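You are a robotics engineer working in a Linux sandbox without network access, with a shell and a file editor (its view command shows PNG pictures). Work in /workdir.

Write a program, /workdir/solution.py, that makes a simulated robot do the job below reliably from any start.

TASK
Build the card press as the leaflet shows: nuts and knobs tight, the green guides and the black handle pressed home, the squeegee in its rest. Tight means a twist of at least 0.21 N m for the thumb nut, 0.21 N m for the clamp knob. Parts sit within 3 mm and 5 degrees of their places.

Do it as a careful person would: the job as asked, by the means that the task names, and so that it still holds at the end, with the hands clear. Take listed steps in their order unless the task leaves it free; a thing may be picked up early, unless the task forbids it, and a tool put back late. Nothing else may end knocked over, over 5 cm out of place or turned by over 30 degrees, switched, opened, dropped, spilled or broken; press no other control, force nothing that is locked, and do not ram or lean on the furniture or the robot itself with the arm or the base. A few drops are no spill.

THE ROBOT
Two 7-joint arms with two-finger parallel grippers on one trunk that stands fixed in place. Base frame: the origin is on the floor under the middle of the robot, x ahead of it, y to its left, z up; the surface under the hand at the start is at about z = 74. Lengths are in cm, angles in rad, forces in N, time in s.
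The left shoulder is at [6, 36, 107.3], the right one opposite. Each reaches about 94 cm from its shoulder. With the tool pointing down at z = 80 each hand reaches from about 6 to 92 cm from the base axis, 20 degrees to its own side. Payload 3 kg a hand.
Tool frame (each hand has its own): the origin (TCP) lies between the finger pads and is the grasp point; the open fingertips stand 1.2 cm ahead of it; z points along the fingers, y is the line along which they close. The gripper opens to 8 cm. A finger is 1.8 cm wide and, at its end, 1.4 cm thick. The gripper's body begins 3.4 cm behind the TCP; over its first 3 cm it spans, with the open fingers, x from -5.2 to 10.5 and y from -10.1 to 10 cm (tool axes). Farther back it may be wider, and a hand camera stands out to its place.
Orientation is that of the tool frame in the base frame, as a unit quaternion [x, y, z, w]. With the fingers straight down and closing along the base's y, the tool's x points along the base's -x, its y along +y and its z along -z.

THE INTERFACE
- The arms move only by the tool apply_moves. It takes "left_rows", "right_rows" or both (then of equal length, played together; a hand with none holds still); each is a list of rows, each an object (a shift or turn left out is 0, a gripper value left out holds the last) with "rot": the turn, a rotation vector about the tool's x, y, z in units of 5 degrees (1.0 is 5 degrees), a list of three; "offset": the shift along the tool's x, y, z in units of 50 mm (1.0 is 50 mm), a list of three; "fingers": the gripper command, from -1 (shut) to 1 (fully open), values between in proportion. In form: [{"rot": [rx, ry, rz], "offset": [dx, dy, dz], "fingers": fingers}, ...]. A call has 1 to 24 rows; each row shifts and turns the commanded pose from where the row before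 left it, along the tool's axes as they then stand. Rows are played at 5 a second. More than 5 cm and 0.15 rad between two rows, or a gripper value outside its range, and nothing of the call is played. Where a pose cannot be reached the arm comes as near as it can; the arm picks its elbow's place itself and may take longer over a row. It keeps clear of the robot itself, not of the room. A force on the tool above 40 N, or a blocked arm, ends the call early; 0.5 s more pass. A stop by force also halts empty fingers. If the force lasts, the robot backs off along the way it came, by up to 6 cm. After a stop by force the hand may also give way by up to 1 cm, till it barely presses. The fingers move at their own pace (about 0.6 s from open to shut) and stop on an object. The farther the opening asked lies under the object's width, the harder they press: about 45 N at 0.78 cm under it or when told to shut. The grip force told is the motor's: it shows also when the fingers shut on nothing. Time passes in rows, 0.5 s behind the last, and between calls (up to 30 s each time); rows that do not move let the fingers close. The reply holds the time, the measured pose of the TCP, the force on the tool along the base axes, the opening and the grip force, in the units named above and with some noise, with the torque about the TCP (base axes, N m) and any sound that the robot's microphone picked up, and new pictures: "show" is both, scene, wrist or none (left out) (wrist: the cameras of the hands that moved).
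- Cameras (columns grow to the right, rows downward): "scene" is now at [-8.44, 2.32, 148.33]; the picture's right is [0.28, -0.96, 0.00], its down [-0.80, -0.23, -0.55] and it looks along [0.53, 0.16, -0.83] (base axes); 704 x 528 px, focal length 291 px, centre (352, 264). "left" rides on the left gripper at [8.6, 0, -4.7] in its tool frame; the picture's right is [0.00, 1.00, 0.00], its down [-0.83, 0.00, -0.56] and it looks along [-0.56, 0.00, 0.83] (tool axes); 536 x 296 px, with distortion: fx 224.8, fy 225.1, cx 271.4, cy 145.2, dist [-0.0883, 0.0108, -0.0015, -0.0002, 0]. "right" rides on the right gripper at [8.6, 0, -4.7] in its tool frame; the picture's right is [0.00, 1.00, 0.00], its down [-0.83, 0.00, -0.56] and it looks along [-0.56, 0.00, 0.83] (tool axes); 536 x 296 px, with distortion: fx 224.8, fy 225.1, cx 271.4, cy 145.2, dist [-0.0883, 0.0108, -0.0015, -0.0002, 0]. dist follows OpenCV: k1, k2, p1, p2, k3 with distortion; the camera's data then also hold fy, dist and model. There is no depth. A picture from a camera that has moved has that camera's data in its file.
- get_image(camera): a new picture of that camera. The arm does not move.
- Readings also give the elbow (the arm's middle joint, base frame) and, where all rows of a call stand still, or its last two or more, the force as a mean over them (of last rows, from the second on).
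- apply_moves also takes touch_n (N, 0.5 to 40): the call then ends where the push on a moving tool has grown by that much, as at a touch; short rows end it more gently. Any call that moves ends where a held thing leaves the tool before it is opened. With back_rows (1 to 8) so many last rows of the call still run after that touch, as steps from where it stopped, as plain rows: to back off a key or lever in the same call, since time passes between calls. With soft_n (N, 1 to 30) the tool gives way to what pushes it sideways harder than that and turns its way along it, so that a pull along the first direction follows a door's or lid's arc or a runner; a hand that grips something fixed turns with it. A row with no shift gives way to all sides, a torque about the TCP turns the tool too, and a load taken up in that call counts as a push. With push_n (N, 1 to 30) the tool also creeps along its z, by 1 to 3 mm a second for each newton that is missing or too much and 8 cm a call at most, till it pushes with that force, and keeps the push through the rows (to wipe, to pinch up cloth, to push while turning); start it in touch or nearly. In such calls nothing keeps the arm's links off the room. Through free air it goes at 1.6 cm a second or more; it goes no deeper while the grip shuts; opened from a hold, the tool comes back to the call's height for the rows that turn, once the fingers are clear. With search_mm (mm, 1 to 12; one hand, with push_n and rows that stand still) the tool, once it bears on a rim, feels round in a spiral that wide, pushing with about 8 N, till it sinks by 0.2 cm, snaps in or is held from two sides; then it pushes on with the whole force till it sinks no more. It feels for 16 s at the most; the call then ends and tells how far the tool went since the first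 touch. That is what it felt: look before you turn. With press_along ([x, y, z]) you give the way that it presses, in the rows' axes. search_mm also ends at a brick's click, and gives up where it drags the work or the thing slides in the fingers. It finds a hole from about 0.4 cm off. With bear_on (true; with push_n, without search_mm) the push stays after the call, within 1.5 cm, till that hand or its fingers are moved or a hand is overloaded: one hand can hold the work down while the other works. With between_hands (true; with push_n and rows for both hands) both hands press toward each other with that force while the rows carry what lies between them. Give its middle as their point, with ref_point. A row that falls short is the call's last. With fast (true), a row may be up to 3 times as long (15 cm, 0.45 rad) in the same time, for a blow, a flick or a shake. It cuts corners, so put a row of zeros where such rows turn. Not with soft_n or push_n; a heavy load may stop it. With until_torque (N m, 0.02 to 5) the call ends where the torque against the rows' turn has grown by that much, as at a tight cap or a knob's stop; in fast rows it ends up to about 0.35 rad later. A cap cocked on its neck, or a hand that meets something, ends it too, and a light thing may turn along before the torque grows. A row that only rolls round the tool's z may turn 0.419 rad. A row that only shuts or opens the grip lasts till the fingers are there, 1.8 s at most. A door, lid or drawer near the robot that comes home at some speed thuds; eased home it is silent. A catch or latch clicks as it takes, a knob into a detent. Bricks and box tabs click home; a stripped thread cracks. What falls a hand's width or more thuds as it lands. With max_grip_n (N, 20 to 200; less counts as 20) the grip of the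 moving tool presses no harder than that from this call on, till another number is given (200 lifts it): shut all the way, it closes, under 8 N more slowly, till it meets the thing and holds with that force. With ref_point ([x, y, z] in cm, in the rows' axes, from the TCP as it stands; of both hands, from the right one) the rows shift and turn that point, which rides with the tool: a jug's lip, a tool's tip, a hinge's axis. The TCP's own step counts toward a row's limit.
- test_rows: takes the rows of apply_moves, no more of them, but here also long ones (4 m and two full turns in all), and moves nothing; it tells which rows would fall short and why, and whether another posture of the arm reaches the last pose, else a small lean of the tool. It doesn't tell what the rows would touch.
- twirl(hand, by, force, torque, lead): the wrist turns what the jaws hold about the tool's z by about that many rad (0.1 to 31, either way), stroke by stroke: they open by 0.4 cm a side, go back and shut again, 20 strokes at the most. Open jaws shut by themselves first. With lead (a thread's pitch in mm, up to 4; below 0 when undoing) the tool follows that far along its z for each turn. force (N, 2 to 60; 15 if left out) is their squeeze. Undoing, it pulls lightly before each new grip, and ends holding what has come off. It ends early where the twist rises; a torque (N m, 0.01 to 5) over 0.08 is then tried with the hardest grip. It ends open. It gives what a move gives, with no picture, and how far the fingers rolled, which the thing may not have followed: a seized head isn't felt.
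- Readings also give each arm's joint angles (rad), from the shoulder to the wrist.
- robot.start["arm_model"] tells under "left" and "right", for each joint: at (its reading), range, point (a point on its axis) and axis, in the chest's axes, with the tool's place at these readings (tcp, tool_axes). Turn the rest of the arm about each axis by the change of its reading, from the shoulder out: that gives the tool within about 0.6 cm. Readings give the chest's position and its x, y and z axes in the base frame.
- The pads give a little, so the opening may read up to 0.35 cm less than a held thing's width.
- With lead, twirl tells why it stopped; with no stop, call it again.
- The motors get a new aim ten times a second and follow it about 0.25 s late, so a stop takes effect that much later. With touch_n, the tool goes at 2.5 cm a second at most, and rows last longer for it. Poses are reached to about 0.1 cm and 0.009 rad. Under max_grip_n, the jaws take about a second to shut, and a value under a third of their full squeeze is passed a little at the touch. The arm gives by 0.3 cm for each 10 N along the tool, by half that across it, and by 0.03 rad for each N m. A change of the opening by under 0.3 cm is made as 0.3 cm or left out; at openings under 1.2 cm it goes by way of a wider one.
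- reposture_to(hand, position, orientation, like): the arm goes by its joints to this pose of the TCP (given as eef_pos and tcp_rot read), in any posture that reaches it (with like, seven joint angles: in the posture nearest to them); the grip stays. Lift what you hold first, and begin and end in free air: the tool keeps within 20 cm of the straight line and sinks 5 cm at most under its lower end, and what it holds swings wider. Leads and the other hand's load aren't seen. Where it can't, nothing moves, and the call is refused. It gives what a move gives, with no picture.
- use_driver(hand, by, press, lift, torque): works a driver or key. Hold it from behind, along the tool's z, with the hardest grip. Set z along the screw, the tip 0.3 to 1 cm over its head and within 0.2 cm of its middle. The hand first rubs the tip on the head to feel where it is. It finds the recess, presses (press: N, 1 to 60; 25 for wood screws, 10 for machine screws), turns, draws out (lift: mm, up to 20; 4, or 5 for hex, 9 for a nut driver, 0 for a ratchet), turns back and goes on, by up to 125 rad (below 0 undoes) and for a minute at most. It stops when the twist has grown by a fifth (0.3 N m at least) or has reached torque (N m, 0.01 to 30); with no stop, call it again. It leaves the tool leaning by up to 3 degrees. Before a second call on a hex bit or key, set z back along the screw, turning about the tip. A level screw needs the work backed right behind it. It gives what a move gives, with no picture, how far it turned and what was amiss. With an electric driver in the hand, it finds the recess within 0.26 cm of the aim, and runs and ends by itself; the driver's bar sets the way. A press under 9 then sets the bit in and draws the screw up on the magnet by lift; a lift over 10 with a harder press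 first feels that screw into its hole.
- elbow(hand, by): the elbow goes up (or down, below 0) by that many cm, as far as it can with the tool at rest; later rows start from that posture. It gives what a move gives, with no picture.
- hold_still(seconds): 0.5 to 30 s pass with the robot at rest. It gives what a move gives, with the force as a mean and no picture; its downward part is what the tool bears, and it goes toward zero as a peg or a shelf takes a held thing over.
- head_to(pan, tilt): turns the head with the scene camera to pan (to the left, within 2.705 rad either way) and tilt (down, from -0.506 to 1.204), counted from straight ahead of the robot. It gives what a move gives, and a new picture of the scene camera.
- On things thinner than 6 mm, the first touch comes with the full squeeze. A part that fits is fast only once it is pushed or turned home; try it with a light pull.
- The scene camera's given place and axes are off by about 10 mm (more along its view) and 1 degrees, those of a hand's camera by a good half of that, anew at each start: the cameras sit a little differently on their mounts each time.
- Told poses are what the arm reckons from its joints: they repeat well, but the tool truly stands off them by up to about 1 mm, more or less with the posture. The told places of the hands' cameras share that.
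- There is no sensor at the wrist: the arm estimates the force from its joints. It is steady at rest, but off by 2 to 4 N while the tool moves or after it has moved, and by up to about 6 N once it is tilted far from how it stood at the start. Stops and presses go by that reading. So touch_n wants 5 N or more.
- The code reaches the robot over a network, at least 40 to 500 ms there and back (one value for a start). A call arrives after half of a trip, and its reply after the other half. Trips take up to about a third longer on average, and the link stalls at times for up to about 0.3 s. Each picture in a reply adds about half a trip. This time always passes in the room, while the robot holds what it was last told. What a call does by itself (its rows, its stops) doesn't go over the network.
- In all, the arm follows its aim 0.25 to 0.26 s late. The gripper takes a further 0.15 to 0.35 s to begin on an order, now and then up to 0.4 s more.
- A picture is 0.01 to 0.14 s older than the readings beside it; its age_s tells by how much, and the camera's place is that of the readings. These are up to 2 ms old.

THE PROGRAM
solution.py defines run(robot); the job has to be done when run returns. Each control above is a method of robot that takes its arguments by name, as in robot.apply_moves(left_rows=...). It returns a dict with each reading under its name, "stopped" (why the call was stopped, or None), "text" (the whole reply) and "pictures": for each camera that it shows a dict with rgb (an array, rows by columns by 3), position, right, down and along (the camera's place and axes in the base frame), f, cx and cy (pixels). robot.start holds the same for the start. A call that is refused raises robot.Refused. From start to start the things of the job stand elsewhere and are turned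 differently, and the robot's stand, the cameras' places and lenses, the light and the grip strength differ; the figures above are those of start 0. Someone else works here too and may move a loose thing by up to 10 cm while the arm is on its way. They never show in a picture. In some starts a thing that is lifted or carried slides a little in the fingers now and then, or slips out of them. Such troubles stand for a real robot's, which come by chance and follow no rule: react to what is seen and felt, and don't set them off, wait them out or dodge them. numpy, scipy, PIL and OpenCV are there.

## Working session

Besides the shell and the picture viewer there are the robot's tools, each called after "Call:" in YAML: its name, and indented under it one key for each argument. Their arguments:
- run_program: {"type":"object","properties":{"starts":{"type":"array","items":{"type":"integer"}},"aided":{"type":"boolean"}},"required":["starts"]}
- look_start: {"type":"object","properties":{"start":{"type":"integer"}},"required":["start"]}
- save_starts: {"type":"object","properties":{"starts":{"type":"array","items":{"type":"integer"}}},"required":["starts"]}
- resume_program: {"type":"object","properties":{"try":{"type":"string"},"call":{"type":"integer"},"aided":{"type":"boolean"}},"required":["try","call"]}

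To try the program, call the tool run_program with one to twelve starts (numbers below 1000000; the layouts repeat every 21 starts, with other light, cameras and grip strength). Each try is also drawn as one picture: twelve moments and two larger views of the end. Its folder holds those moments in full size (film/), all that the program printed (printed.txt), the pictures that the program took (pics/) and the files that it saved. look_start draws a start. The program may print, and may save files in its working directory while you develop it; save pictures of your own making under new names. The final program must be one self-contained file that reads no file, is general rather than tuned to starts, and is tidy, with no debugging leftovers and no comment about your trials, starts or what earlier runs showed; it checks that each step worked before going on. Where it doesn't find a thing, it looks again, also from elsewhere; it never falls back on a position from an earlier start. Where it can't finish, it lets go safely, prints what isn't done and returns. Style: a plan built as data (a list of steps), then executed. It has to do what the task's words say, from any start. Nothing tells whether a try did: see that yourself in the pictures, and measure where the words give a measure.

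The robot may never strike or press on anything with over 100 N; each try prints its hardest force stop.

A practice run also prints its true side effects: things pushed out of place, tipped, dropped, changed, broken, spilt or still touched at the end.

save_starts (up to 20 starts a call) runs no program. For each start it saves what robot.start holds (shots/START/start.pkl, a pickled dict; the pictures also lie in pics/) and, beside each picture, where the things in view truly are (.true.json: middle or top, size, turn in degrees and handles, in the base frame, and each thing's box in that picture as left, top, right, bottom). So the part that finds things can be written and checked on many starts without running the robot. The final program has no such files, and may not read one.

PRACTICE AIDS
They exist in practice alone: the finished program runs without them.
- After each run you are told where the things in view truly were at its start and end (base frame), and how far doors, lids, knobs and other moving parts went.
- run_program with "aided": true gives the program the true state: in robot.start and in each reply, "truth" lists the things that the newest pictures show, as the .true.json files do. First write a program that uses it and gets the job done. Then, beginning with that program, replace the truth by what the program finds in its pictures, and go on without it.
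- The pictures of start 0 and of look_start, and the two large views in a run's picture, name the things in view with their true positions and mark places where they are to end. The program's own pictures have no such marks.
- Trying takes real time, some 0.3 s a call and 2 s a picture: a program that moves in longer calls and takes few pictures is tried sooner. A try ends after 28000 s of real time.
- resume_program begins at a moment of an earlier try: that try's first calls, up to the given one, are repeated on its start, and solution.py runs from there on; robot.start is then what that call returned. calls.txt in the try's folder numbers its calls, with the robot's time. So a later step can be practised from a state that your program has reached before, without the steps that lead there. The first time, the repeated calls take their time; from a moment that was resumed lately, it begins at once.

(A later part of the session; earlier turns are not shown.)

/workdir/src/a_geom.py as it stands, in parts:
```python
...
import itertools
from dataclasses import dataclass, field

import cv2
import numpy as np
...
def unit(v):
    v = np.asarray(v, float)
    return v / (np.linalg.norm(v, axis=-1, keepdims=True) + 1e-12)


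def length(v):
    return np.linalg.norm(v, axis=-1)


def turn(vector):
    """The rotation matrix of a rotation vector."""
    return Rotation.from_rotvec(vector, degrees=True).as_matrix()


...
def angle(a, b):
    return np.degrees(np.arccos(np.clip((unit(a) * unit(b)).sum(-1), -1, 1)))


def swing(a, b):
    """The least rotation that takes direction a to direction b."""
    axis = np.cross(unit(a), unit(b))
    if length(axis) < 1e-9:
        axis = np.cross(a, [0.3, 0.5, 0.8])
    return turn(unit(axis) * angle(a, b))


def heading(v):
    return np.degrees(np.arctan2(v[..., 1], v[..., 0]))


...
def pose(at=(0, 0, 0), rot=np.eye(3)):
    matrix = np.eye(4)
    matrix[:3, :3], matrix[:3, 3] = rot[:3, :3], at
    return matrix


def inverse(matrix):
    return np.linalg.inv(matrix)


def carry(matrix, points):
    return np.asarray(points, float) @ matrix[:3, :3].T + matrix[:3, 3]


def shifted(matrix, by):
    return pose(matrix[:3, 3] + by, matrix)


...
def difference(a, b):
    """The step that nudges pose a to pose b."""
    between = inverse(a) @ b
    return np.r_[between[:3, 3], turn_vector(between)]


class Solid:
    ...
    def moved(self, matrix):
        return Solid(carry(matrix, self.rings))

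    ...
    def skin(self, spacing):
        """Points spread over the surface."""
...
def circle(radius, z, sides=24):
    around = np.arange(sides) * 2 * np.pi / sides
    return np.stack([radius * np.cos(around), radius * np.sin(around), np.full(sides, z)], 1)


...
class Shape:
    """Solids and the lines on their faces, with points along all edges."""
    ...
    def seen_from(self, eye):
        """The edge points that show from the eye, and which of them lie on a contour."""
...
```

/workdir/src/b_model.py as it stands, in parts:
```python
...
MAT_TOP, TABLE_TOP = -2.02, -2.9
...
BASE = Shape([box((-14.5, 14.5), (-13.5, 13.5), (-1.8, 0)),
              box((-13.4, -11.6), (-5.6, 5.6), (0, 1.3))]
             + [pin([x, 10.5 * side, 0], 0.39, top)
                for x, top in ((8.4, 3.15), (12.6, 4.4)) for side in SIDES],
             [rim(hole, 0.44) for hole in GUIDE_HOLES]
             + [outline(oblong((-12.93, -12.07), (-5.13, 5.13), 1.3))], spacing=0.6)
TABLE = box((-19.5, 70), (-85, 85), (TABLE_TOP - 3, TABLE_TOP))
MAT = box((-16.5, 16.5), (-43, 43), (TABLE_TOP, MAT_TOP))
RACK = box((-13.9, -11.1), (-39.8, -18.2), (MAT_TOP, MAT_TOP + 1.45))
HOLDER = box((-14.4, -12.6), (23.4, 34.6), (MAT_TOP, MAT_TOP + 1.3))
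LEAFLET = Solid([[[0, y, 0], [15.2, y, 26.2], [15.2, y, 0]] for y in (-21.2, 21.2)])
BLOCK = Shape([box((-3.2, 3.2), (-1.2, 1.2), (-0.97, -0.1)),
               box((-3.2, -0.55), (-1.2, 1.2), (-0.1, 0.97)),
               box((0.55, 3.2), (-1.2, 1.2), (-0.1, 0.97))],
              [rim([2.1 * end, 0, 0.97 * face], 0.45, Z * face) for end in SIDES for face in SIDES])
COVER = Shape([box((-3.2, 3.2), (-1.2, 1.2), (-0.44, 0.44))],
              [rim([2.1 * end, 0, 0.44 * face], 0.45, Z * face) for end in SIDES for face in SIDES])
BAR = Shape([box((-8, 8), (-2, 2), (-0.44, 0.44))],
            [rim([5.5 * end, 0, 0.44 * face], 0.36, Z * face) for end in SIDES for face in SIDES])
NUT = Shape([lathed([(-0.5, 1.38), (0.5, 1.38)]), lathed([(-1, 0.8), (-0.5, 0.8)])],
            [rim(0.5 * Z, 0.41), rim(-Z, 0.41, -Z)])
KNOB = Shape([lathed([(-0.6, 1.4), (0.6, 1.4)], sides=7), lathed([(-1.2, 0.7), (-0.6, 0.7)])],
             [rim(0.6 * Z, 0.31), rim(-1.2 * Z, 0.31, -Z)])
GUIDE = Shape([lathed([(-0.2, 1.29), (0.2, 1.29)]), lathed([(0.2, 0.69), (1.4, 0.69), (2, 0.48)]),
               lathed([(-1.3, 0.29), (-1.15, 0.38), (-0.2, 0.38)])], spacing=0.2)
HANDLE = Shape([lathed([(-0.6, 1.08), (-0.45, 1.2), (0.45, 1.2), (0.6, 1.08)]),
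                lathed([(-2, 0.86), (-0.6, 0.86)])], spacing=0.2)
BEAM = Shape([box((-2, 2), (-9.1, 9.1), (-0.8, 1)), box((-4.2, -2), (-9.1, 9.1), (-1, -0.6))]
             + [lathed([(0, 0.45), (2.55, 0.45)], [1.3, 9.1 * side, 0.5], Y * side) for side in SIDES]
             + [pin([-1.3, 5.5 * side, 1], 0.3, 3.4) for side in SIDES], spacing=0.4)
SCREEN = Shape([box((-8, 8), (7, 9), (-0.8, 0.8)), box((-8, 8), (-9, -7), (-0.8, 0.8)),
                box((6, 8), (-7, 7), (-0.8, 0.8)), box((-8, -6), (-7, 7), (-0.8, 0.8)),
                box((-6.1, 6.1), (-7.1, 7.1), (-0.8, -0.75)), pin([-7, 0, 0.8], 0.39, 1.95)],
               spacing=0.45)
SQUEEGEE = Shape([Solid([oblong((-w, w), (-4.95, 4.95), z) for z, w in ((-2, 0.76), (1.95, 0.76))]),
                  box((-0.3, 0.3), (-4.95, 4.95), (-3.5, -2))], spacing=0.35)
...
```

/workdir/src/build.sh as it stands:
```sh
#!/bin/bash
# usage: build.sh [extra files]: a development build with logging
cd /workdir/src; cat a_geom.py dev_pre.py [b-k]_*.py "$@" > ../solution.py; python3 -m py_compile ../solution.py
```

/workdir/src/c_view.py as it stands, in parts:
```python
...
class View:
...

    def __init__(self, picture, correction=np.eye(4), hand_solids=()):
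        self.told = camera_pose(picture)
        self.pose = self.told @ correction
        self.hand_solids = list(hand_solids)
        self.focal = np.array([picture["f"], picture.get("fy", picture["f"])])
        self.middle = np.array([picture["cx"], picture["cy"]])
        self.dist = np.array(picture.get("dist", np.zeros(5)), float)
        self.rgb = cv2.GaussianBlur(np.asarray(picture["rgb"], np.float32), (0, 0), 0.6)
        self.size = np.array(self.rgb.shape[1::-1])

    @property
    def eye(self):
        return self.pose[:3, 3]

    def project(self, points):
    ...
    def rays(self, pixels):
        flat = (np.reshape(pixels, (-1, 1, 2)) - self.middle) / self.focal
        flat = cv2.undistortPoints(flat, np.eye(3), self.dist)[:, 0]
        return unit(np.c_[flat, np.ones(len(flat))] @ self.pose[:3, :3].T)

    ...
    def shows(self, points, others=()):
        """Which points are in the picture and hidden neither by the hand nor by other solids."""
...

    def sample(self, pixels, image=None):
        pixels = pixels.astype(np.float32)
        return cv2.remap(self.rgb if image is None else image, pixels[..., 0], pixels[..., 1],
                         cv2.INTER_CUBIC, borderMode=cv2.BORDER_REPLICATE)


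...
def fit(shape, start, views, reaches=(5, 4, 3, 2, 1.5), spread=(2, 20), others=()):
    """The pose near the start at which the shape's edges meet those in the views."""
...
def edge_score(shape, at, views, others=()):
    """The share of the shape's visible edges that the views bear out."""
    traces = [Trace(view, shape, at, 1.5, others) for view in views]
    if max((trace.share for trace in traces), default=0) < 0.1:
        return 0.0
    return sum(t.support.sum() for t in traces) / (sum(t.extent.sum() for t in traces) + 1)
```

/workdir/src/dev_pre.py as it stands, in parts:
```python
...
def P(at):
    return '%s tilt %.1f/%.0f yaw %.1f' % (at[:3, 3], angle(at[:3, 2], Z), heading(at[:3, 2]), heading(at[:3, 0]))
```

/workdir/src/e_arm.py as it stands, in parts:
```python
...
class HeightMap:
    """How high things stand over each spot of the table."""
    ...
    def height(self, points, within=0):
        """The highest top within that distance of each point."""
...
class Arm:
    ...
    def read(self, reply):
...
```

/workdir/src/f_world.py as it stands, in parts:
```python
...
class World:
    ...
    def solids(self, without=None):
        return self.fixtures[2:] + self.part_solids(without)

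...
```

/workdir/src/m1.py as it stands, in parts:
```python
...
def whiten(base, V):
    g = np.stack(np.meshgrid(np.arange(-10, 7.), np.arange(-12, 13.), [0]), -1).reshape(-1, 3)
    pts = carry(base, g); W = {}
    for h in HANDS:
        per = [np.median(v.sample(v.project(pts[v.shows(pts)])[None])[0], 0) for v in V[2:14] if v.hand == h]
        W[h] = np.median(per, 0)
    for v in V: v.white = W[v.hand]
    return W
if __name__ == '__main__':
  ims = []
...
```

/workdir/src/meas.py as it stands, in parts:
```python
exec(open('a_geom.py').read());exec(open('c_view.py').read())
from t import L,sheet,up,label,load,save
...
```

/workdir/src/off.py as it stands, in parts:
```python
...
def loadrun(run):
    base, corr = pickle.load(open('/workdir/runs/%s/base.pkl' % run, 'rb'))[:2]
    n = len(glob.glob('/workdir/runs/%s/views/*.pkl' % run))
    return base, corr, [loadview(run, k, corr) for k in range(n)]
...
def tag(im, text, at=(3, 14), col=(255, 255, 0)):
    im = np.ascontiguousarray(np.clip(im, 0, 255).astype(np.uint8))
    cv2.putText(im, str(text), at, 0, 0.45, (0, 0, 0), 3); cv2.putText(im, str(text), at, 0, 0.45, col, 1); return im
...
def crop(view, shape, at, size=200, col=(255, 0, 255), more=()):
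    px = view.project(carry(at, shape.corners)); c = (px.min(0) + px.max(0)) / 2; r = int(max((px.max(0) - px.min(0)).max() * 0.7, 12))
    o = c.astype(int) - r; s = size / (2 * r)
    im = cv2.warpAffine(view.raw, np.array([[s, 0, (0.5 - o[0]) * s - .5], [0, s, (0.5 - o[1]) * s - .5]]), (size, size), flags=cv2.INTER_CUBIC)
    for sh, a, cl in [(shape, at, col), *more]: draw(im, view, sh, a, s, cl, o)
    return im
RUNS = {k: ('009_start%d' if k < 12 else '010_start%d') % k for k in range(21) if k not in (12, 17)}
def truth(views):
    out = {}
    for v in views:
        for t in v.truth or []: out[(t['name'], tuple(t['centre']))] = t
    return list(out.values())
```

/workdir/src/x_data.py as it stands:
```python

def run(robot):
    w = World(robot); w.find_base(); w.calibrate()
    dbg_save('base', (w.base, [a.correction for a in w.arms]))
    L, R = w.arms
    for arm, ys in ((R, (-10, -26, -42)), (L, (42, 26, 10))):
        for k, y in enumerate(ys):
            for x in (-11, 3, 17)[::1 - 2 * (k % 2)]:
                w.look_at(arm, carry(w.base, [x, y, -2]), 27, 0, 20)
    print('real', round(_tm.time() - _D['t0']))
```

View /workdir/v/a.png

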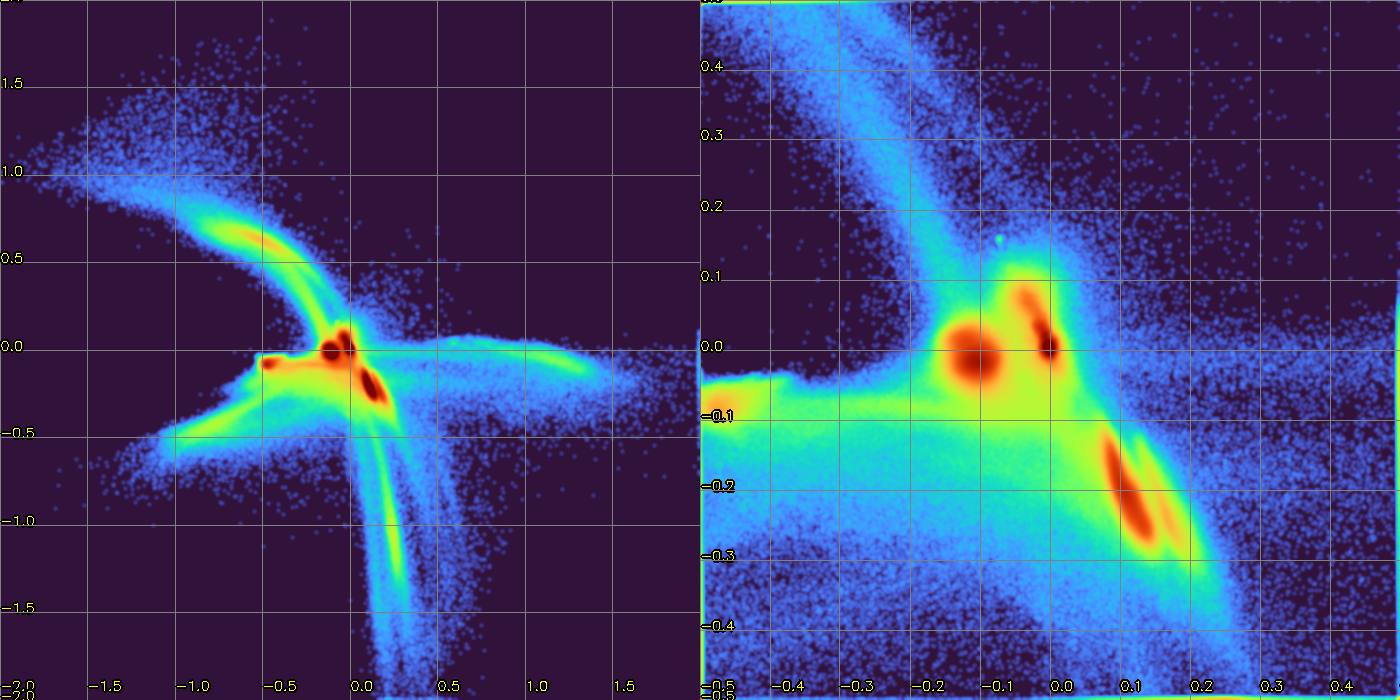

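```bash
cd /workdir/src; cat > d_find.py <<'EOF'


# ---------------------------------------------------------------- finding things in pictures

def ramp(value, zero, one):
    return np.clip((value - zero) / (one - zero), 0, 1)


def colour_map(name, rgb):
    """How well each pixel fits the named colour, from 0 to 1; rgb is in shares of the base's white."""
    logs = np.log(np.maximum(rgb, 0) + 0.02)
    red, blue, light = logs[..., 0] - logs[..., 1], logs[..., 2] - logs[..., 1], rgb[..., 1]
    grey = [(red + blue, -0.08, 0), (blue, -0.08, -0.02), (blue, 0.3, 0.2), (red, 0.15, 0.08)]
    rules = {"blue": [(blue, 0.2, 0.5)],
             "red": [(red + 0.6 * blue, 0.25, 0.55)],
             "yellow": [(blue, -0.4, -0.7), (red, -0.15, 0), (red + 0.25 * blue, 0.25, 0.15)],
             "green": [(red, -0.2, -0.45), (blue, -0.18, -0.32)],
             "teal": [(red, -0.2, -0.3), (blue, -0.25, -0.15), (blue, 0.15, 0.05)],
             "wood": [(red + 0.45 * blue, 0.02, 0.05), (blue, -0.03, -0.1)],
             "pale": grey + [(light, 0.3, 0.45)],
             "black": grey + [(light, 0.7, 0.5)]}[name]
    return np.min([ramp(*rule) for rule in rules], 0)


def level_points(xs, ys, z):
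    return np.stack([*np.meshgrid(xs, ys, indexing="ij"), np.full((len(xs), len(ys)), z)], -1)


def peaks(image, count, apart):
    """The rows and columns of the highest local peaks."""
    spots = np.argwhere((image >= cv2.dilate(image, np.ones((apart, apart), np.uint8))) & (image > 0))
    return spots[np.argsort(-image[tuple(spots.T)])[:count]]


def best_match(image, xs, ys, z, half, pattern, yaws):
    """How well and where on a level picture a pattern fits best; pattern(x, y) is its brightness."""
    cell = xs[1] - xs[0]
    rows, columns = (round(side / cell) for side in half)
    grid = level_points(np.arange(-rows, rows + 1), np.arange(-columns, columns + 1), 0) * cell
    best = -1, None
    for yaw in yaws:
        template = pattern(*np.moveaxis(grid @ turn(Z * yaw), -1, 0)[:2]).astype(np.float32)
        _, match, _, (column, row) = cv2.minMaxLoc(cv2.matchTemplate(image, template, cv2.TM_CCOEFF_NORMED))
        if match > best[0]:
            best = match, pose([xs[row + rows], ys[column + columns], z], turn(Z * yaw))
    return best


class Overview:
    """Views of the table, blended into pictures from straight above for any height."""

    CELL = 0.2

    def __init__(self, views, low, high):
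        self.views = views
        self.xs, self.ys = (np.arange(low[k], high[k], self.CELL) for k in (0, 1))
        self.levels = {}

    def level(self, z):
        z = round(z * 2) / 2
        if z not in self.levels:
            size = len(self.ys), len(self.xs)
            points = cv2.resize(level_points(self.xs, self.ys, z), (size[0] // 3, size[1] // 3))
            total = np.zeros((*size[::-1], 4), np.float32)
            for view in self.views:
                near = (1 + (length(points[..., :2] - view.eye[:2]) / 12) ** 2) ** -5
                pixels = cv2.resize(view.project(points).astype(np.float32), size)
                total += view.sample(pixels, view.feathered, cv2.INTER_LINEAR) \
                    * cv2.resize(near.astype(np.float32), size)[..., None]
            self.levels[z] = total[..., :3] / (total[..., 3:] + 1e-12)
        return self.levels[z]

    def spot(self, row, column, z):
        return np.array([self.xs[row], self.ys[column], z])

    def colour_spots(self, kind, ground, count):
        """The middles of the largest patches of a part's colour."""
        z = ground.height(self.spot(len(self.xs) // 2, len(self.ys) // 2, 0)) + 1.2
        shade = colour_map(kind.colour, self.level(z)) * (ground.height(level_points(self.xs, self.ys, z)) < z + 8)
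        shade = cv2.morphologyEx(shade.astype(np.float32), cv2.MORPH_OPEN, np.ones((3, 3)))
        shade = cv2.GaussianBlur(shade, (0, 0), 0.55 * kind.shape.radius / self.CELL)
        spots = [self.spot(*peak, 0) for peak in peaks(shade - 0.15, count, 11)]
        return [spot + Z * (ground.height(spot) + 1) for spot in spots]

    def outline_guesses(self, kind, floor, free, count):
        """Poses on a floor of this height at which the part's outline and colour fit best."""
        guesses = []
        for rest in kind.rests:
            heights = kind.painted_corners @ rest[2, :3] + rest[2, 3]
            picture = self.level(floor + heights.max())
            slopes = [cv2.Sobel(picture, cv2.CV_32F, 1 - k, k) / (0.15 + 0.25 * picture) for k in (1, 0)]
            field = np.dstack([(slopes[0] ** 2 - slopes[1] ** 2).sum(2), 2 * (slopes[0] * slopes[1]).sum(2)])
            field = cv2.GaussianBlur(field / (1 + length(field)[..., None]), (0, 0), 0.6)
            field = np.dstack([field, colour_map(kind.colour, picture)])
            step = min(12, 40 / kind.shape.radius)
            yaws = np.arange(0, 360 / (kind.fold if abs(rest[2, 2]) > 0.99 else 1), step)
            poses = [pose(rot=turn(Z * yaw)) @ rest for yaw in yaws]
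            margin = int(kind.shape.radius / self.CELL) + 6
            field = np.pad(field, ((margin, margin), (margin, margin), (0, 0)))
            matches = np.array([cv2.matchTemplate(field, self.stencil(kind, at, margin), cv2.TM_CCORR) for at in poses])
            best = matches.max(0) * free(level_points(self.xs, self.ys, floor + heights.max()))
            guesses += [(best[row, column], shifted(poses[matches[:, row, column].argmax()], self.spot(row, column, floor)))
                        for row, column in peaks(best, count, 11)]
        guesses.sort(key=lambda guess: -guess[0])
        return [at for _, at in guesses[:count + 2]]

    def stencil(self, kind, at, margin):
        """What the part looks like from above: the directions of its edges, and where its colour is."""
        shape, stencil = kind.shape, np.zeros((2 * margin + 1, 2 * margin + 1, 3), np.float32)

        def cells(points):
            return np.rint(carry(at, points)[:, :2] / self.CELL + margin).astype(np.int32)
        index, _ = shape.seen_from(carry(inverse(at), 500 * Z))
        tangents = shape.tangents[index] @ at[:2, :3].T
        weights = shape.weights[index] * length(tangents)
        double = 2 * np.radians(heading(tangents) + 90)
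        np.add.at(stencil, tuple(cells(shape.points[index]).T),
                  np.c_[np.cos(double), np.sin(double), 0 * double] * (weights / weights.sum())[:, None])
        inside = np.zeros(stencil.shape[:2], np.uint8)
        for solid in kind.painted:
            cv2.fillConvexPoly(inside, cv2.convexHull(cells(solid.corners)[:, ::-1].copy()), 1)
        around = cv2.dilate(inside, np.ones((9, 9), np.uint8)) - cv2.dilate(inside, np.ones((3, 3), np.uint8))
        stencil[..., 2] = inside / inside.sum() - 0.7 * around / around.sum()
        return stencil


def tangent_planes(kind, spot, view, others):
    """Planes through the eye that touch the patch of a part's colour at the spot: normals and offsets."""
    middle = view.project(spot)
    reach = 1.35 * kind.shape.radius * view.focal[0] / abs((spot - view.eye) @ view.pose[:3, 2])
    labels = view.patches(kind.colour)
    pixels = np.argwhere(labels)[:, ::-1]
    pixels = pixels[length(pixels - middle) < reach]
    owners = labels[pixels[:, 1], pixels[:, 0]]
    central = owners[length(pixels - middle) < 0.6 * reach]
    if len(central) < 15:
        return np.zeros((0, 4))
    pixels = pixels[owners == np.bincount(central).argmax()]
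    ways = circle(1, 0, 20)[:, :2]
    touch = pixels[(pixels @ ways.T).argmax(0)] + 0.3 * ways
    normals = unit(np.cross(view.rays(touch), view.rays(touch + ways[:, ::-1] * [1, -1])))
    beyond = view.eye + view.rays(touch + 2 * ways) * (length(spot - view.eye) - 1)
    return np.c_[normals, normals @ view.eye][view.shows(beyond, others)]


def hull_guesses(kind, spot, views, others):
    """Poses at which the part's hull touches the rim of its patch of colour in every view."""
    planes = np.vstack([tangent_planes(kind, spot, view, others) for view in views])
    if len(planes) < 12:
        return []
    normals = planes[:, :3]
    gaps = planes[:, 3] - normals @ spot - ((normals @ kind.turns) @ kind.shape.corners.T).max(-1)
    weights = np.ones(gaps.shape)
    for _ in range(4):
        weighted = normals.T * weights[:, None]
        shifts = np.linalg.solve(weighted @ normals + 0.02 * np.eye(3), weighted @ gaps[..., None])[..., 0]
        weights = 1 / (1 + ((gaps - shifts @ normals.T) / 0.12) ** 2)
    cost, guesses = -np.log(weights).mean(1), []
    for _ in range(4):
        best = cost.argmin()
        guesses.append(pose(spot + shifts[best], kind.turns[best]))
        cost[angle(kind.turns[:, :, 2], kind.turns[best, :, 2]) < 50] = np.inf
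    return guesses


def colour_score(kind, at, views, others=()):
    """The share of the part's visible painted surface that has its colour."""
    points = carry(at, kind.paint)
    shades = [colour_map(kind.colour, view.sample(view.project(points)[None])[0] / view.white)[view.shows(points, others)]
              for view in views]
    return np.concatenate(shades).sum() / (sum(map(len, shades)) + 1)


def rating(kind, at, views, others=()):
    """How well the views bear out a part at this pose, from 0 to 1."""
    return edge_score(kind.shape, at, views, others) * ramp(colour_score(kind, at, views, others), 0, 0.65)
EOF
cat > b_model2.py <<'EOF'


# ---------------------------------------------------------------- the parts

class Kind:
    """A sort of part: its shape, its colour and on which solids, how many turns about z look alike,
    and which of its directions may point up when it lies loose."""

    def __init__(self, name, shape, colour, painted, fold, ups):
        self.name, self.shape, self.colour, self.fold = name, shape, colour, fold
        self.vivid = colour in ("blue", "red", "yellow", "green")
        self.painted = [shape.solids[k] for k in painted]
        self.painted_corners = np.vstack([solid.corners for solid in self.painted])
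        self.paint = np.vstack([solid.centre + 0.8 * (solid.skin(shape.radius / 6) - solid.centre) for solid in self.painted])
        self.skin = np.vstack([solid.skin(max(0.4, shape.radius / 12)) for solid in shape.solids])
        self.rests = [pose(-Z * (shape.corners @ unit(up)).min(), swing(up, Z)) for up in ups]
        spiral = np.arange(300) + 0.5
        leans = turn(np.outer(137.5 * spiral, Z)) @ turn(np.outer(np.degrees(np.arccos(1 - spiral / 150)), Y))
        self.turns = (leans[:, None] @ turn(np.outer(np.arange(0, 360 / fold - 7, 15), Z))).reshape(-1, 3, 3)


def leaning(degrees):
    return turn(Y * degrees) @ Z


KINDS = {kind.name: kind for kind in (
    Kind("screen", SCREEN, "teal", [4], 1, [Z]),
    Kind("beam", BEAM, "black", [0, 1], 1, [Z]),
    Kind("bar", BAR, "pale", [0], 2, [Z]),
    Kind("squeegee", SQUEEGEE, "wood", [0], 2, [Z, X]),
    Kind("block", BLOCK, "blue", [0, 1, 2], 2, [Z, Y, -Z]),
    Kind("nut", NUT, "yellow", [0, 1], 24, [Z, X, -Z]),
    Kind("knob", KNOB, "red", [0, 1], 7, [Z, X, -Z]),
    Kind("guide", GUIDE, "green", [0, 1, 2], 24, [leaning(48), leaning(114)]),
    Kind("cover", COVER, "pale", [0], 2, [Z, Y]),
    Kind("handle", HANDLE, "black", [0, 1], 24, [Z, leaning(78), -Z]))}
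EOF
python3 - <<'EOF'
import re
s=open('c_view.py').read()
s=s.replace('''        self.size = np.array(self.rgb.shape[1::-1])
''','''        self.size = np.array(self.rgb.shape[1::-1])
        self.white = white
        self.labels = {}
''').replace("hand_solids=()):\n        self.told","hand_solids=(), white=None):\n        self.told")
s=s.replace('''    def sample(self, pixels, image=None):
        pixels = pixels.astype(np.float32)
        return cv2.remap(self.rgb if image is None else image, pixels[..., 0], pixels[..., 1],
                         cv2.INTER_CUBIC, borderMode=cv2.BORDER_REPLICATE)
''','''    def sample(self, pixels, image=None, method=cv2.INTER_CUBIC):
        return cv2.remap(self.rgb if image is None else image, np.asarray(pixels, np.float32), None,
                         method, borderMode=cv2.BORDER_REPLICATE)

    def patches(self, colour):
        """The numbered patches of a colour."""
        if colour not in self.labels:
            mask = (colour_map(colour, self.rgb / self.white) > 0.5).astype(np.uint8)
            self.labels[colour] = cv2.connectedComponents(cv2.medianBlur(mask, 3))[1]
        return self.labels[colour]

    @cached_property
    def feathered(self):
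        """The picture times a weight that fades at its rim and at the fingers, and that weight."""
        free = np.pad(np.ones(self.size[::-1] - 2, np.uint8), 1)
        for solid in self.hand_solids:
            cv2.fillConvexPoly(free, cv2.convexHull(self.project(solid.corners).astype(np.int32)), 0)
        weight = np.clip((cv2.distanceTransform(free, cv2.DIST_L2, 3) - 3) / 25, 0, 1)[..., None] ** 2
        return np.dstack([self.rgb / self.white * weight, weight]).astype(np.float32)
''')
open('c_view.py','w').write(s)
s=open('a_geom.py').read()
s=s.replace("from dataclasses import dataclass, field\n","from dataclasses import dataclass, field\nfrom functools import cached_property\n")
open('a_geom.py','w').write(s)
EOF
./build.sh x_data.py
cat > f1.py <<'EOF'
from m1 import *
NAMES = dict(screen='small screen', beam='hinge beam', bar='clamp bar', squeegee='card squeegee', block='bearing block', nut='thumb nut', knob='clamp knob', guide='screen guide', cover='bearing cover', handle='lifting handle')
COUNT = dict(screen=1, beam=1, bar=1, squeegee=1, block=2, nut=2, knob=2, guide=4, cover=2, handle=1)
def nearest(views, spot, n=5):
    vs = [v for v in views if v.shows(spot[None])[0]]
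    return sorted(vs, key=lambda v: length(v.eye - spot))[:n]
def work(k):
    t0 = time.time()
    base, corr, V = loadrun(RUNS[k]); whiten(base, V); T = truth(V); views = V[14:]
    fixtures = [s.moved(base) for s in (TABLE, MAT, RACK, HOLDER, *BASE.solids)]
    ov = Overview(views, base[:2, 3] + [-21, -58], base[:2, 3] + [36, 56])
    table = base[2, 3] + TABLE_TOP
    pale = colour_map('pale', ov.level(table)); pale[ov.xs < base[0, 3] + 15.5] = 0
    m, leaf = best_match(pale, ov.xs, ov.ys, table, (5, 25), lambda x, y: (x > 0) & (x < 1.5) & (abs(y) < 21.2) * 1 if 0 else (abs(y) < 21.2) * (x > 0) * np.where(x < 1.5, 1, .6), range(-15, 16))
    l2 = fit(Shape([LEAFLET], spacing=1), leaf, views, (6, 4, 3, 2), (1, 1, 1e-3, 1e-3, 1e-3, 3), fixtures[2:])
    out = ['== %d leaflet %.2f %s %s score %.2f' % (k, m, P(inverse(base) @ l2), difference(leaf, l2), edge_score(Shape([LEAFLET], spacing=1), l2, views, fixtures[2:]))]
    fixtures.append(LEAFLET.moved(l2)); ground = HeightMap(fixtures); solids = fixtures[2:]; ims = []; found = []
    for name, kind in KINDS.items():
        t1 = time.time(); res = []
        heights = HeightMap(solids[len(fixtures) - 2:], ground)
        if kind.vivid:
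            groups = [hull_guesses(kind, s, nearest(views, s), solids) for s in ov.colour_spots(kind, ground, COUNT[name] + 3) if nearest(views, s)]
        else:
            groups = [[g, g @ pose(rot=turn(Z * 180))][:1 + (kind.fold == 1)] for g in ov.outline_guesses(kind, table + 0.6, lambda p: heights.height(p) < p[..., 2] + 0.5, COUNT[name] + 2)]
        for guesses in groups:
            alt = []
            for g in guesses:
                vs = nearest(views, g[:3, 3])
                if not vs: continue
                at = fit(kind.shape, g, vs, (3, 2.5, 2, 1.5) if kind.vivid else (5, 4, 3, 2, 1.5), others=solids)
                alt.append((rating(kind, at, vs, solids), at, vs))
            alt.sort(key=lambda r: -r[0])
            if alt: res.append((*alt[0], [round(a[0], 2) for a in alt[1:] if angle(a[1][:3, 2], alt[0][1][:3, 2]) > 20 or kind.fold == 1][:1]))
        res.sort(key=lambda r: -r[0]); keep = []
        for r in res:
            if all(length(r[1][:3, 3] - q[1][:3, 3]) > 1.8 for q in keep): keep.append(r)
        for n, (sc, at, vs, second) in enumerate(keep[:COUNT[name] + 1]):
            c = carry(at, (kind.shape.corners.min(0) + kind.shape.corners.max(0)) / 2)
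            t = min([t for t in T if t['name'] == NAMES[name]], key=lambda t: length(c - t['centre']), default=dict(centre=[0, 0, 0]))
            tilt = angle(at[:3, 2], Z); err = length(c - t['centre']); dt = tilt - t.get('tilt', 0)
            bad = n < COUNT[name] and (err > 0.45 or abs(dt) > 8 or sc < 0.5 or second and second[0] > sc - .05) or n == COUNT[name] and sc > 0.38
            if bad or VERBOSE: out.append('%s %s %d sc %.2f %s col %.2f err %s tilt %.0f/%s %.1fs' % ('!!' if bad else '  ', name, n, sc, [float(x) for x in second], colour_score(kind, at, vs, solids), c - t['centre'], tilt, t.get('tilt'), time.time() - t1))
            if bad: ims.append(tag(crop(vs[0], kind.shape, at, 160), '%d %s%d %.2f' % (k, name, n, sc)))
            if n < COUNT[name]: found.append((name, at, sc))
        solids += [s.moved(r[1]) for r in keep[:COUNT[name]] for s in kind.shape.solids]
    out[0] += ' %.0fs' % (time.time() - t0)
    pickle.dump((base, l2, found), open('/workdir/v/layout%d.pkl' % k, 'wb'))
    return out, ims
if __name__ == '__main__':
    VERBOSE = len(sys.argv) == 2
    from multiprocessing import Pool
    ims = []
    for out, i in Pool(2).imap(work, list(map(int, sys.argv[1:])) or list(RUNS)):
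        print('\n'.join(out)); ims += i
    if ims: grid(ims[:60], 10, 'a')
EOF
export OMP_NUM_THREADS=1 OPENBLAS_NUM_THREADS=1; python3 f1.py 0
```

```text
== 0 leaflet 0.81 [22.55 -2.36 -2.9 ] tilt 0.0/-107 yaw 0.0 [ 0.14 -0.18  0.    0.   -0.   -0.06] score 0.54 12s
!! screen 0 sc 0.84 [0.83] col 0.84 err [-0.02  0.02 -0.1 ] tilt 0/0 2.3s
   screen 1 sc 0.00 [0.0] col 0.01 err [-23.33  -8.83  -0.56] tilt 9/0 2.3s
   beam 0 sc 0.66 [0.31] col 0.98 err [ 0.    0.02 -0.1 ] tilt 1/0 2.4s
   beam 1 sc 0.33 [0.15] col 0.98 err [-0.25  0.03 -0.67] tilt 7/0 2.4s
   bar 0 sc 0.82 [] col 0.99 err [ 0.02  0.01 -0.01] tilt 1/0 1.0s
!! bar 1 sc 0.52 [] col 0.88 err [11.33 21.03  0.42] tilt 36/0 1.0s
   squeegee 0 sc 0.79 [] col 1.00 err [ 0.02  0.01 -0.05] tilt 1/0 1.7s
!! squeegee 1 sc 0.48 [] col 0.99 err [  0.27 -59.7   -0.83] tilt 10/0 1.7s
   block 0 sc 0.73 [0.66] col 0.96 err [-0.01  0.01 -0.06] tilt 0/0 0.6s
   block 1 sc 0.62 [0.55] col 0.93 err [0.03 0.01 0.  ] tilt 29/29 0.6s
   nut 0 sc 0.75 [0.39] col 0.99 err [ 0.    0.02 -0.  ] tilt 1/0 0.3s
   nut 1 sc 0.71 [0.5] col 0.98 err [0.03 0.03 0.04] tilt 2/0 0.3s
   knob 0 sc 0.74 [0.52] col 1.00 err [ 0.    0.07 -0.01] tilt 2/0 0.4s
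   knob 1 sc 0.71 [0.46] col 1.00 err [ 0.    0.09 -0.03] tilt 2/0 0.4s
   guide 0 sc 0.66 [0.37] col 0.96 err [ 0.03 -0.04 -0.06] tilt 115/114 0.4s
   guide 1 sc 0.63 [0.38] col 0.98 err [-0.02  0.01 -0.04] tilt 47/48 0.4s
!! guide 2 sc 0.39 [0.26] col 0.78 err [ 0.09 -0.03  0.02] tilt 98/114 0.4s
   cover 0 sc 0.73 [] col 0.90 err [ 0.01  0.01 -0.01] tilt 2/0 1.4s
   cover 1 sc 0.71 [] col 0.91 err [-0.02  0.03 -0.01] tilt 10/10 1.4s
!! cover 2 sc 0.39 [] col 0.66 err [-17.13  45.23   1.23] tilt 86/10 1.4s
!! handle 0 sc 0.80 [] col 0.64 err [ 39.56 -26.67  75.26] tilt 1/None 0.9s
   handle 1 sc 0.00 [] col 0.68 err [35.8  27.93 75.71] tilt 78/None 0.9s
```

View /workdir/v/a.png

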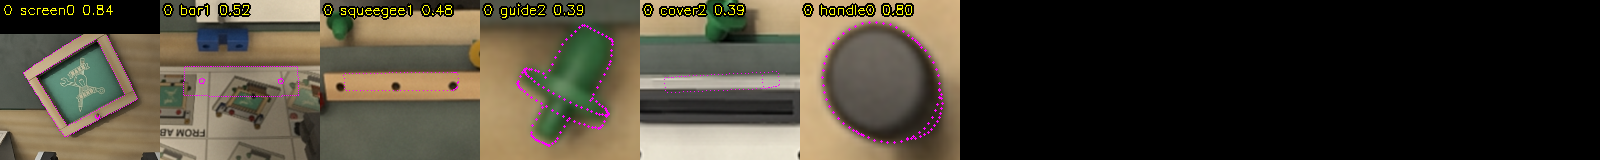

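```bash
cd /workdir/src; sed -i 's/    return np.concatenate(shades).sum() \/ (sum(map(len, shades)) + 1)/    return sum(map(np.sum, shades)) \/ (sum(map(len, shades)) + 1)/' d_find.py; ./build.sh x_data.py; export OMP_NUM_THREADS=1 OPENBLAS_NUM_THREADS=1; python3 f1.py | sed 's/ tilt 0.0[^ ]*//' | cut -c1-110
```

```text
== 0 leaflet [22.55 -2.54 -2.9 ] yaw -0.0 score 0.55 14s
!! guide 3 sc 0.38 [0.26] col 0.78 err [ 0.1  -0.04  0.02] tilt 100/114 0.6s
!! cover 2 sc 0.46 [] col 0.89 err [13.01 25.08  0.33] tilt 69/0 1.6s
== 1 leaflet [22.55  2.05 -2.9 ] yaw 4.3 score 0.46 15s
!! beam 0 sc 0.47 [0.28] col 0.98 err [ 0.04  0.01 -0.19] 3.8s
!! squeegee 0 sc 0.64 [] col 0.99 err [ 0.1   0.07 -0.58] tilt 2/0 1.9s
!! block 0 sc 0.64 [0.6] col 0.97 err [-0.02 -0.05  0.01] 0.6s
!! knob 1 sc 0.64 [0.62] col 1.00 err [-0.14 -0.19  0.02] tilt 179/180 0.3s
!! guide 1 sc 0.47 [0.21] col 0.93 err [-0.11 -0.16 -0.09] tilt 112/114 0.6s
!! guide 2 sc 0.43 [0.24] col 0.96 err [ 0.   -0.1   0.12] tilt 115/114 0.6s
!! guide 3 sc 0.38 [0.18] col 0.94 err [ 0.08 -0.02  0.05] tilt 96/96 0.6s
!! cover 2 sc 0.56 [] col 0.86 err [10.42 14.41  0.41] tilt 63/0 1.6s
== 2 leaflet [24.42 -2.03 -2.9 ] yaw -2.3 score 0.53 14s
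!! beam 0 sc 0.48 [0.22] col 0.98 err [-0.03  0.03 -0.19] tilt 1/0 3.8s
!! block 0 sc 0.70 [0.66] col 1.00 err [-0.03  0.02 -0.06] tilt 1/0 0.5s
!! guide 3 sc 0.41 [0.18] col 0.98 err [-0.03  0.04 -0.02] tilt 115/114 0.7s
!! cover 2 sc 0.46 [] col 0.68 err [20.32 19.46  0.37] tilt 114/0 1.6s
== 3 leaflet [19.38  0.41 -2.9 ] yaw -1.7 score 0.44 14s
!! block 1 sc 0.70 [0.66] col 0.99 err [-0.02 -0.05  0.01] 0.5s
!! guide 2 sc 0.48 [0.18] col 0.91 err [-0.07 -0.06  0.03] tilt 114/114 0.8s
!! guide 3 sc 0.40 [0.29] col 0.81 err [0.07 0.01 0.  ] tilt 90/114 0.8s
!! cover 2 sc 0.47 [] col 0.71 err [15.79 17.11  0.53] tilt 106/0 1.5s
== 4 leaflet [24.39  0.23 -2.9 ] yaw -0.0 score 0.45 15s
!! beam 0 sc 0.48 [0.25] col 0.94 err [-0.05 -0.04 -0.13] 3.8s
!! block 0 sc 0.66 [0.61] col 1.00 err [ 0.02 -0.01 -0.11] tilt 1/0 0.5s
!! guide 1 sc 0.48 [0.2] col 0.96 err [ 0.05 -0.02 -0.05] tilt 114/114 0.7s
!! guide 2 sc 0.35 [0.3] col 0.95 err [ 0.11 -0.02 -0.  ] tilt 108/100 0.7s
!! guide 3 sc 0.34 [0.22] col 0.88 err [-0.07 -0.03  0.14] tilt 119/114 0.7s
!! cover 2 sc 0.39 [] col 0.71 err [-27.09  41.92   4.56] tilt 82/0 1.6s
== 5 leaflet [22.13 -0.89 -2.9 ] yaw 7.0 score 0.61 14s
!! block 0 sc 0.63 [0.59] col 1.00 err [-0.04 -0.03 -0.05] 0.5s
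!! guide 1 sc 0.49 [0.24] col 0.94 err [-0.01 -0.05  0.03] tilt 115/114 0.6s
!! guide 2 sc 0.35 [0.24] col 0.88 err [-0.02 -0.17 -0.11] tilt 101/114 0.6s
!! guide 3 sc 0.28 [0.25] col 0.90 err [0.01 0.06 0.03] tilt 94/115 0.6s
!! cover 2 sc 0.47 [] col 0.86 err [21.12 11.17  0.11] tilt 118/0 1.5s
== 6 leaflet [22.68  0.77 -2.9 ] yaw -2.3 score 0.57 14s
!! beam 0 sc 0.50 [0.26] col 0.96 err [ 0.    0.01 -0.14] tilt 2/0 3.8s
!! squeegee 1 sc 0.39 [] col 0.91 err [ -0.11 -58.34   1.03] tilt 10/0 1.8s
!! block 1 sc 0.70 [0.65] col 1.00 err [ 0.01  0.01 -0.05] 0.5s
!! nut 1 sc 0.39 [0.33] col 0.77 err [-0.01  0.    0.25] tilt 38/15 0.3s
!! guide 3 sc 0.43 [0.23] col 0.97 err [-0.04 -0.02 -0.03] tilt 115/114 0.7s
!! cover 2 sc 0.46 [] col 0.69 err [17.28 21.47  0.7 ] tilt 113/0 1.5s
== 7 leaflet [23.52  0.06 -2.9 ] yaw -0.7 score 0.51 14s
!! screen 1 sc 0.48 [0.68] col 0.72 err [0.53 1.89 0.01] 2.5s
!! squeegee 1 sc 0.39 [] col 0.94 err [ -0.08 -54.41   1.12] tilt 9/0 1.8s
!! guide 1 sc 0.50 [0.22] col 0.97 err [ 0.   -0.02  0.03] tilt 84/85 0.7s
!! guide 2 sc 0.47 [0.28] col 0.96 err [-0.03 -0.    0.07] tilt 114/114 0.7s
!! guide 3 sc 0.27 [0.26] col 0.77 err [-0.04 -0.11 -0.33] tilt 84/114 0.7s
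!! cover 2 sc 0.45 [] col 0.76 err [10.95 27.72  0.72] tilt 67/17 1.6s
== 8 leaflet [21.37 -1.5  -2.9 ] yaw 2.7 score 0.52 15s
!! squeegee 1 sc 0.51 [] col 0.97 err [  3.11 -51.47   0.32] tilt 7/0 1.9s
!! block 1 sc 0.59 [0.57] col 0.94 err [ 0.04 -0.05 -0.07] tilt 2/0 0.5s
!! guide 0 sc 0.48 [0.22] col 0.99 err [-0.02 -0.08  0.02] tilt 114/114 0.7s
!! guide 1 sc 0.42 [0.22] col 0.99 err [ 0.   -0.01  0.04] tilt 115/114 0.7s
!! guide 2 sc 0.41 [0.25] col 0.92 err [-0.06 -0.08 -0.02] tilt 121/114 0.7s
!! guide 3 sc 0.30 [0.26] col 0.95 err [ 0.12 -0.03 -0.11] tilt 98/114 0.7s
== 9 leaflet [23.87 -1.53 -2.9 ] yaw 2.2 score 0.67 14s
!! screen 0 sc 0.78 [0.73] col 0.83 err [-0.05 -0.02 -0.15] 2.6s
!! squeegee 1 sc 0.51 [] col 0.93 err [  0.11 -54.16   0.51] tilt 7/0 1.9s
!! cover 2 sc 0.51 [] col 0.95 err [ 1.82 10.91  1.27] tilt 117/0 1.6s
== 10 leaflet [19.48 -0.54 -2.9 ] yaw 0.1 score 0.46 14s
!! screen 0 sc 0.71 [0.66] col 0.82 err [-0.02 -0.09 -0.08] 2.6s
!! block 0 sc 0.66 [0.61] col 0.99 err [-0.01 -0.08  0.01] 0.4s
!! block 1 sc 0.59 [0.39] col 0.92 err [-0.   -0.02 -0.04] tilt 178/0 0.4s
!! guide 2 sc 0.49 [0.28] col 0.93 err [ 0.08 -0.1   0.03] tilt 114/114 0.7s
!! guide 3 sc 0.38 [0.25] col 0.94 err [ 0.03 -0.18 -0.08] tilt 125/114 0.7s
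!! cover 2 sc 0.45 [] col 0.77 err [11.66 17.52  0.65] tilt 72/0 1.5s
== 11 leaflet [24.57  1.53 -2.9 ] yaw -5.6 score 0.58 14s
!! block 0 sc 0.71 [0.66] col 0.99 err [ 0.02  0.05 -0.03] tilt 1/0 0.5s
!! knob 1 sc 0.67 [0.65] col 1.00 err [-0.04 -0.08 -0.05] tilt 180/180 0.3s
!! guide 1 sc 0.43 [0.22] col 0.99 err [ 0.03  0.02 -0.02] tilt 115/114 0.7s
!! guide 2 sc 0.42 [0.21] col 0.97 err [0.03 0.07 0.05] tilt 115/114 0.7s
!! guide 3 sc 0.32 [0.24] col 0.84 err [-0.03 -0.09 -0.17] tilt 94/114 0.7s
!! cover 2 sc 0.40 [] col 0.88 err [-7.45 11.14  1.18] tilt 111/0 1.5s
== 13 leaflet [23.87 -2.19 -2.9 ] yaw 3.5 score 0.65 14s
!! squeegee 0 sc 0.44 [] col 0.94 err [-0.12 -0.43  0.43] tilt 9/0 1.8s
!! guide 3 sc 0.49 [0.23] col 0.99 err [-0.1   0.02  0.  ] tilt 114/114 0.7s
!! cover 2 sc 0.48 [] col 0.87 err [17.1  21.11  0.3 ] tilt 63/0 1.6s
== 14 leaflet [19.77  2.1  -2.9 ] yaw -1.1 score 0.56 14s
!! guide 2 sc 0.46 [0.21] col 0.93 err [ 0.02  0.06 -0.08] tilt 122/114 0.7s
!! guide 3 sc 0.35 [0.29] col 0.85 err [-0.08 -0.05 -0.06] tilt 92/114 0.7s
!! cover 2 sc 0.46 [] col 0.93 err [-0.18 54.53  1.22] tilt 111/0 1.6s
== 15 leaflet [21.32 -0.39 -2.9 ] yaw 1.6 score 0.49 14s
!! bar 1 sc 0.44 [] col 0.72 err [0.01 5.03 0.05] tilt 1/0 1.2s
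!! block 0 sc 0.72 [0.67] col 1.00 err [-0.03  0.    0.05] 0.5s
!! block 1 sc 0.71 [0.66] col 1.00 err [-0.01 -0.    0.04] 0.5s
!! guide 3 sc 0.49 [0.38] col 0.91 err [0.05 0.1  0.11] tilt 128/114 0.6s
!! cover 2 sc 0.48 [] col 0.87 err [ 8.72 59.56  0.53] tilt 67/0 1.5s
== 16 leaflet [24.61  2.89 -2.9 ] yaw -3.4 score 0.58 14s
!! beam 0 sc 0.49 [0.23] col 0.99 err [-0.01 -0.03 -0.19] tilt 1/0 3.6s
!! block 1 sc 0.73 [0.69] col 0.98 err [-0.02  0.   -0.02] 0.5s
== 18 leaflet [23.62 -2.62 -2.9 ] yaw 2.2 score 0.58 14s
!! squeegee 1 sc 0.45 [] col 0.96 err [  0.16 -54.25   0.86] tilt 5/0 1.8s
!! block 0 sc 0.72 [0.68] col 1.00 err [-0.02 -0.04  0.02] tilt 1/0 0.4s
!! guide 2 sc 0.37 [0.2] col 0.97 err [-0.12 -0.   -0.09] tilt 124/114 0.7s
!! guide 3 sc 0.29 [0.21] col 0.86 err [-0.11  0.06  0.11] tilt 125/114 0.7s
!! cover 2 sc 0.42 [] col 0.69 err [-10.94  55.15   1.4 ] tilt 86/0 1.5s
== 19 leaflet [24.2  -2.61 -2.9 ] yaw 1.7 score 0.49 14s
!! squeegee 1 sc 0.49 [] col 0.96 err [  0.2  -54.16   0.89] tilt 4/0 1.8s
!! block 0 sc 0.76 [0.71] col 1.00 err [ 0.01  0.03 -0.04] tilt 1/0 0.5s
!! block 1 sc 0.71 [0.67] col 0.99 err [-0.02  0.04 -0.04] 0.5s
!! guide 3 sc 0.45 [0.19] col 0.99 err [-0.02 -0.02  0.  ] tilt 114/114 0.7s
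!! cover 2 sc 0.42 [] col 0.92 err [22.67 60.32  0.81] tilt 63/9 1.5s
== 20 leaflet [20.57  1.35 -2.9 ] yaw -5.4 score 0.50 14s
```

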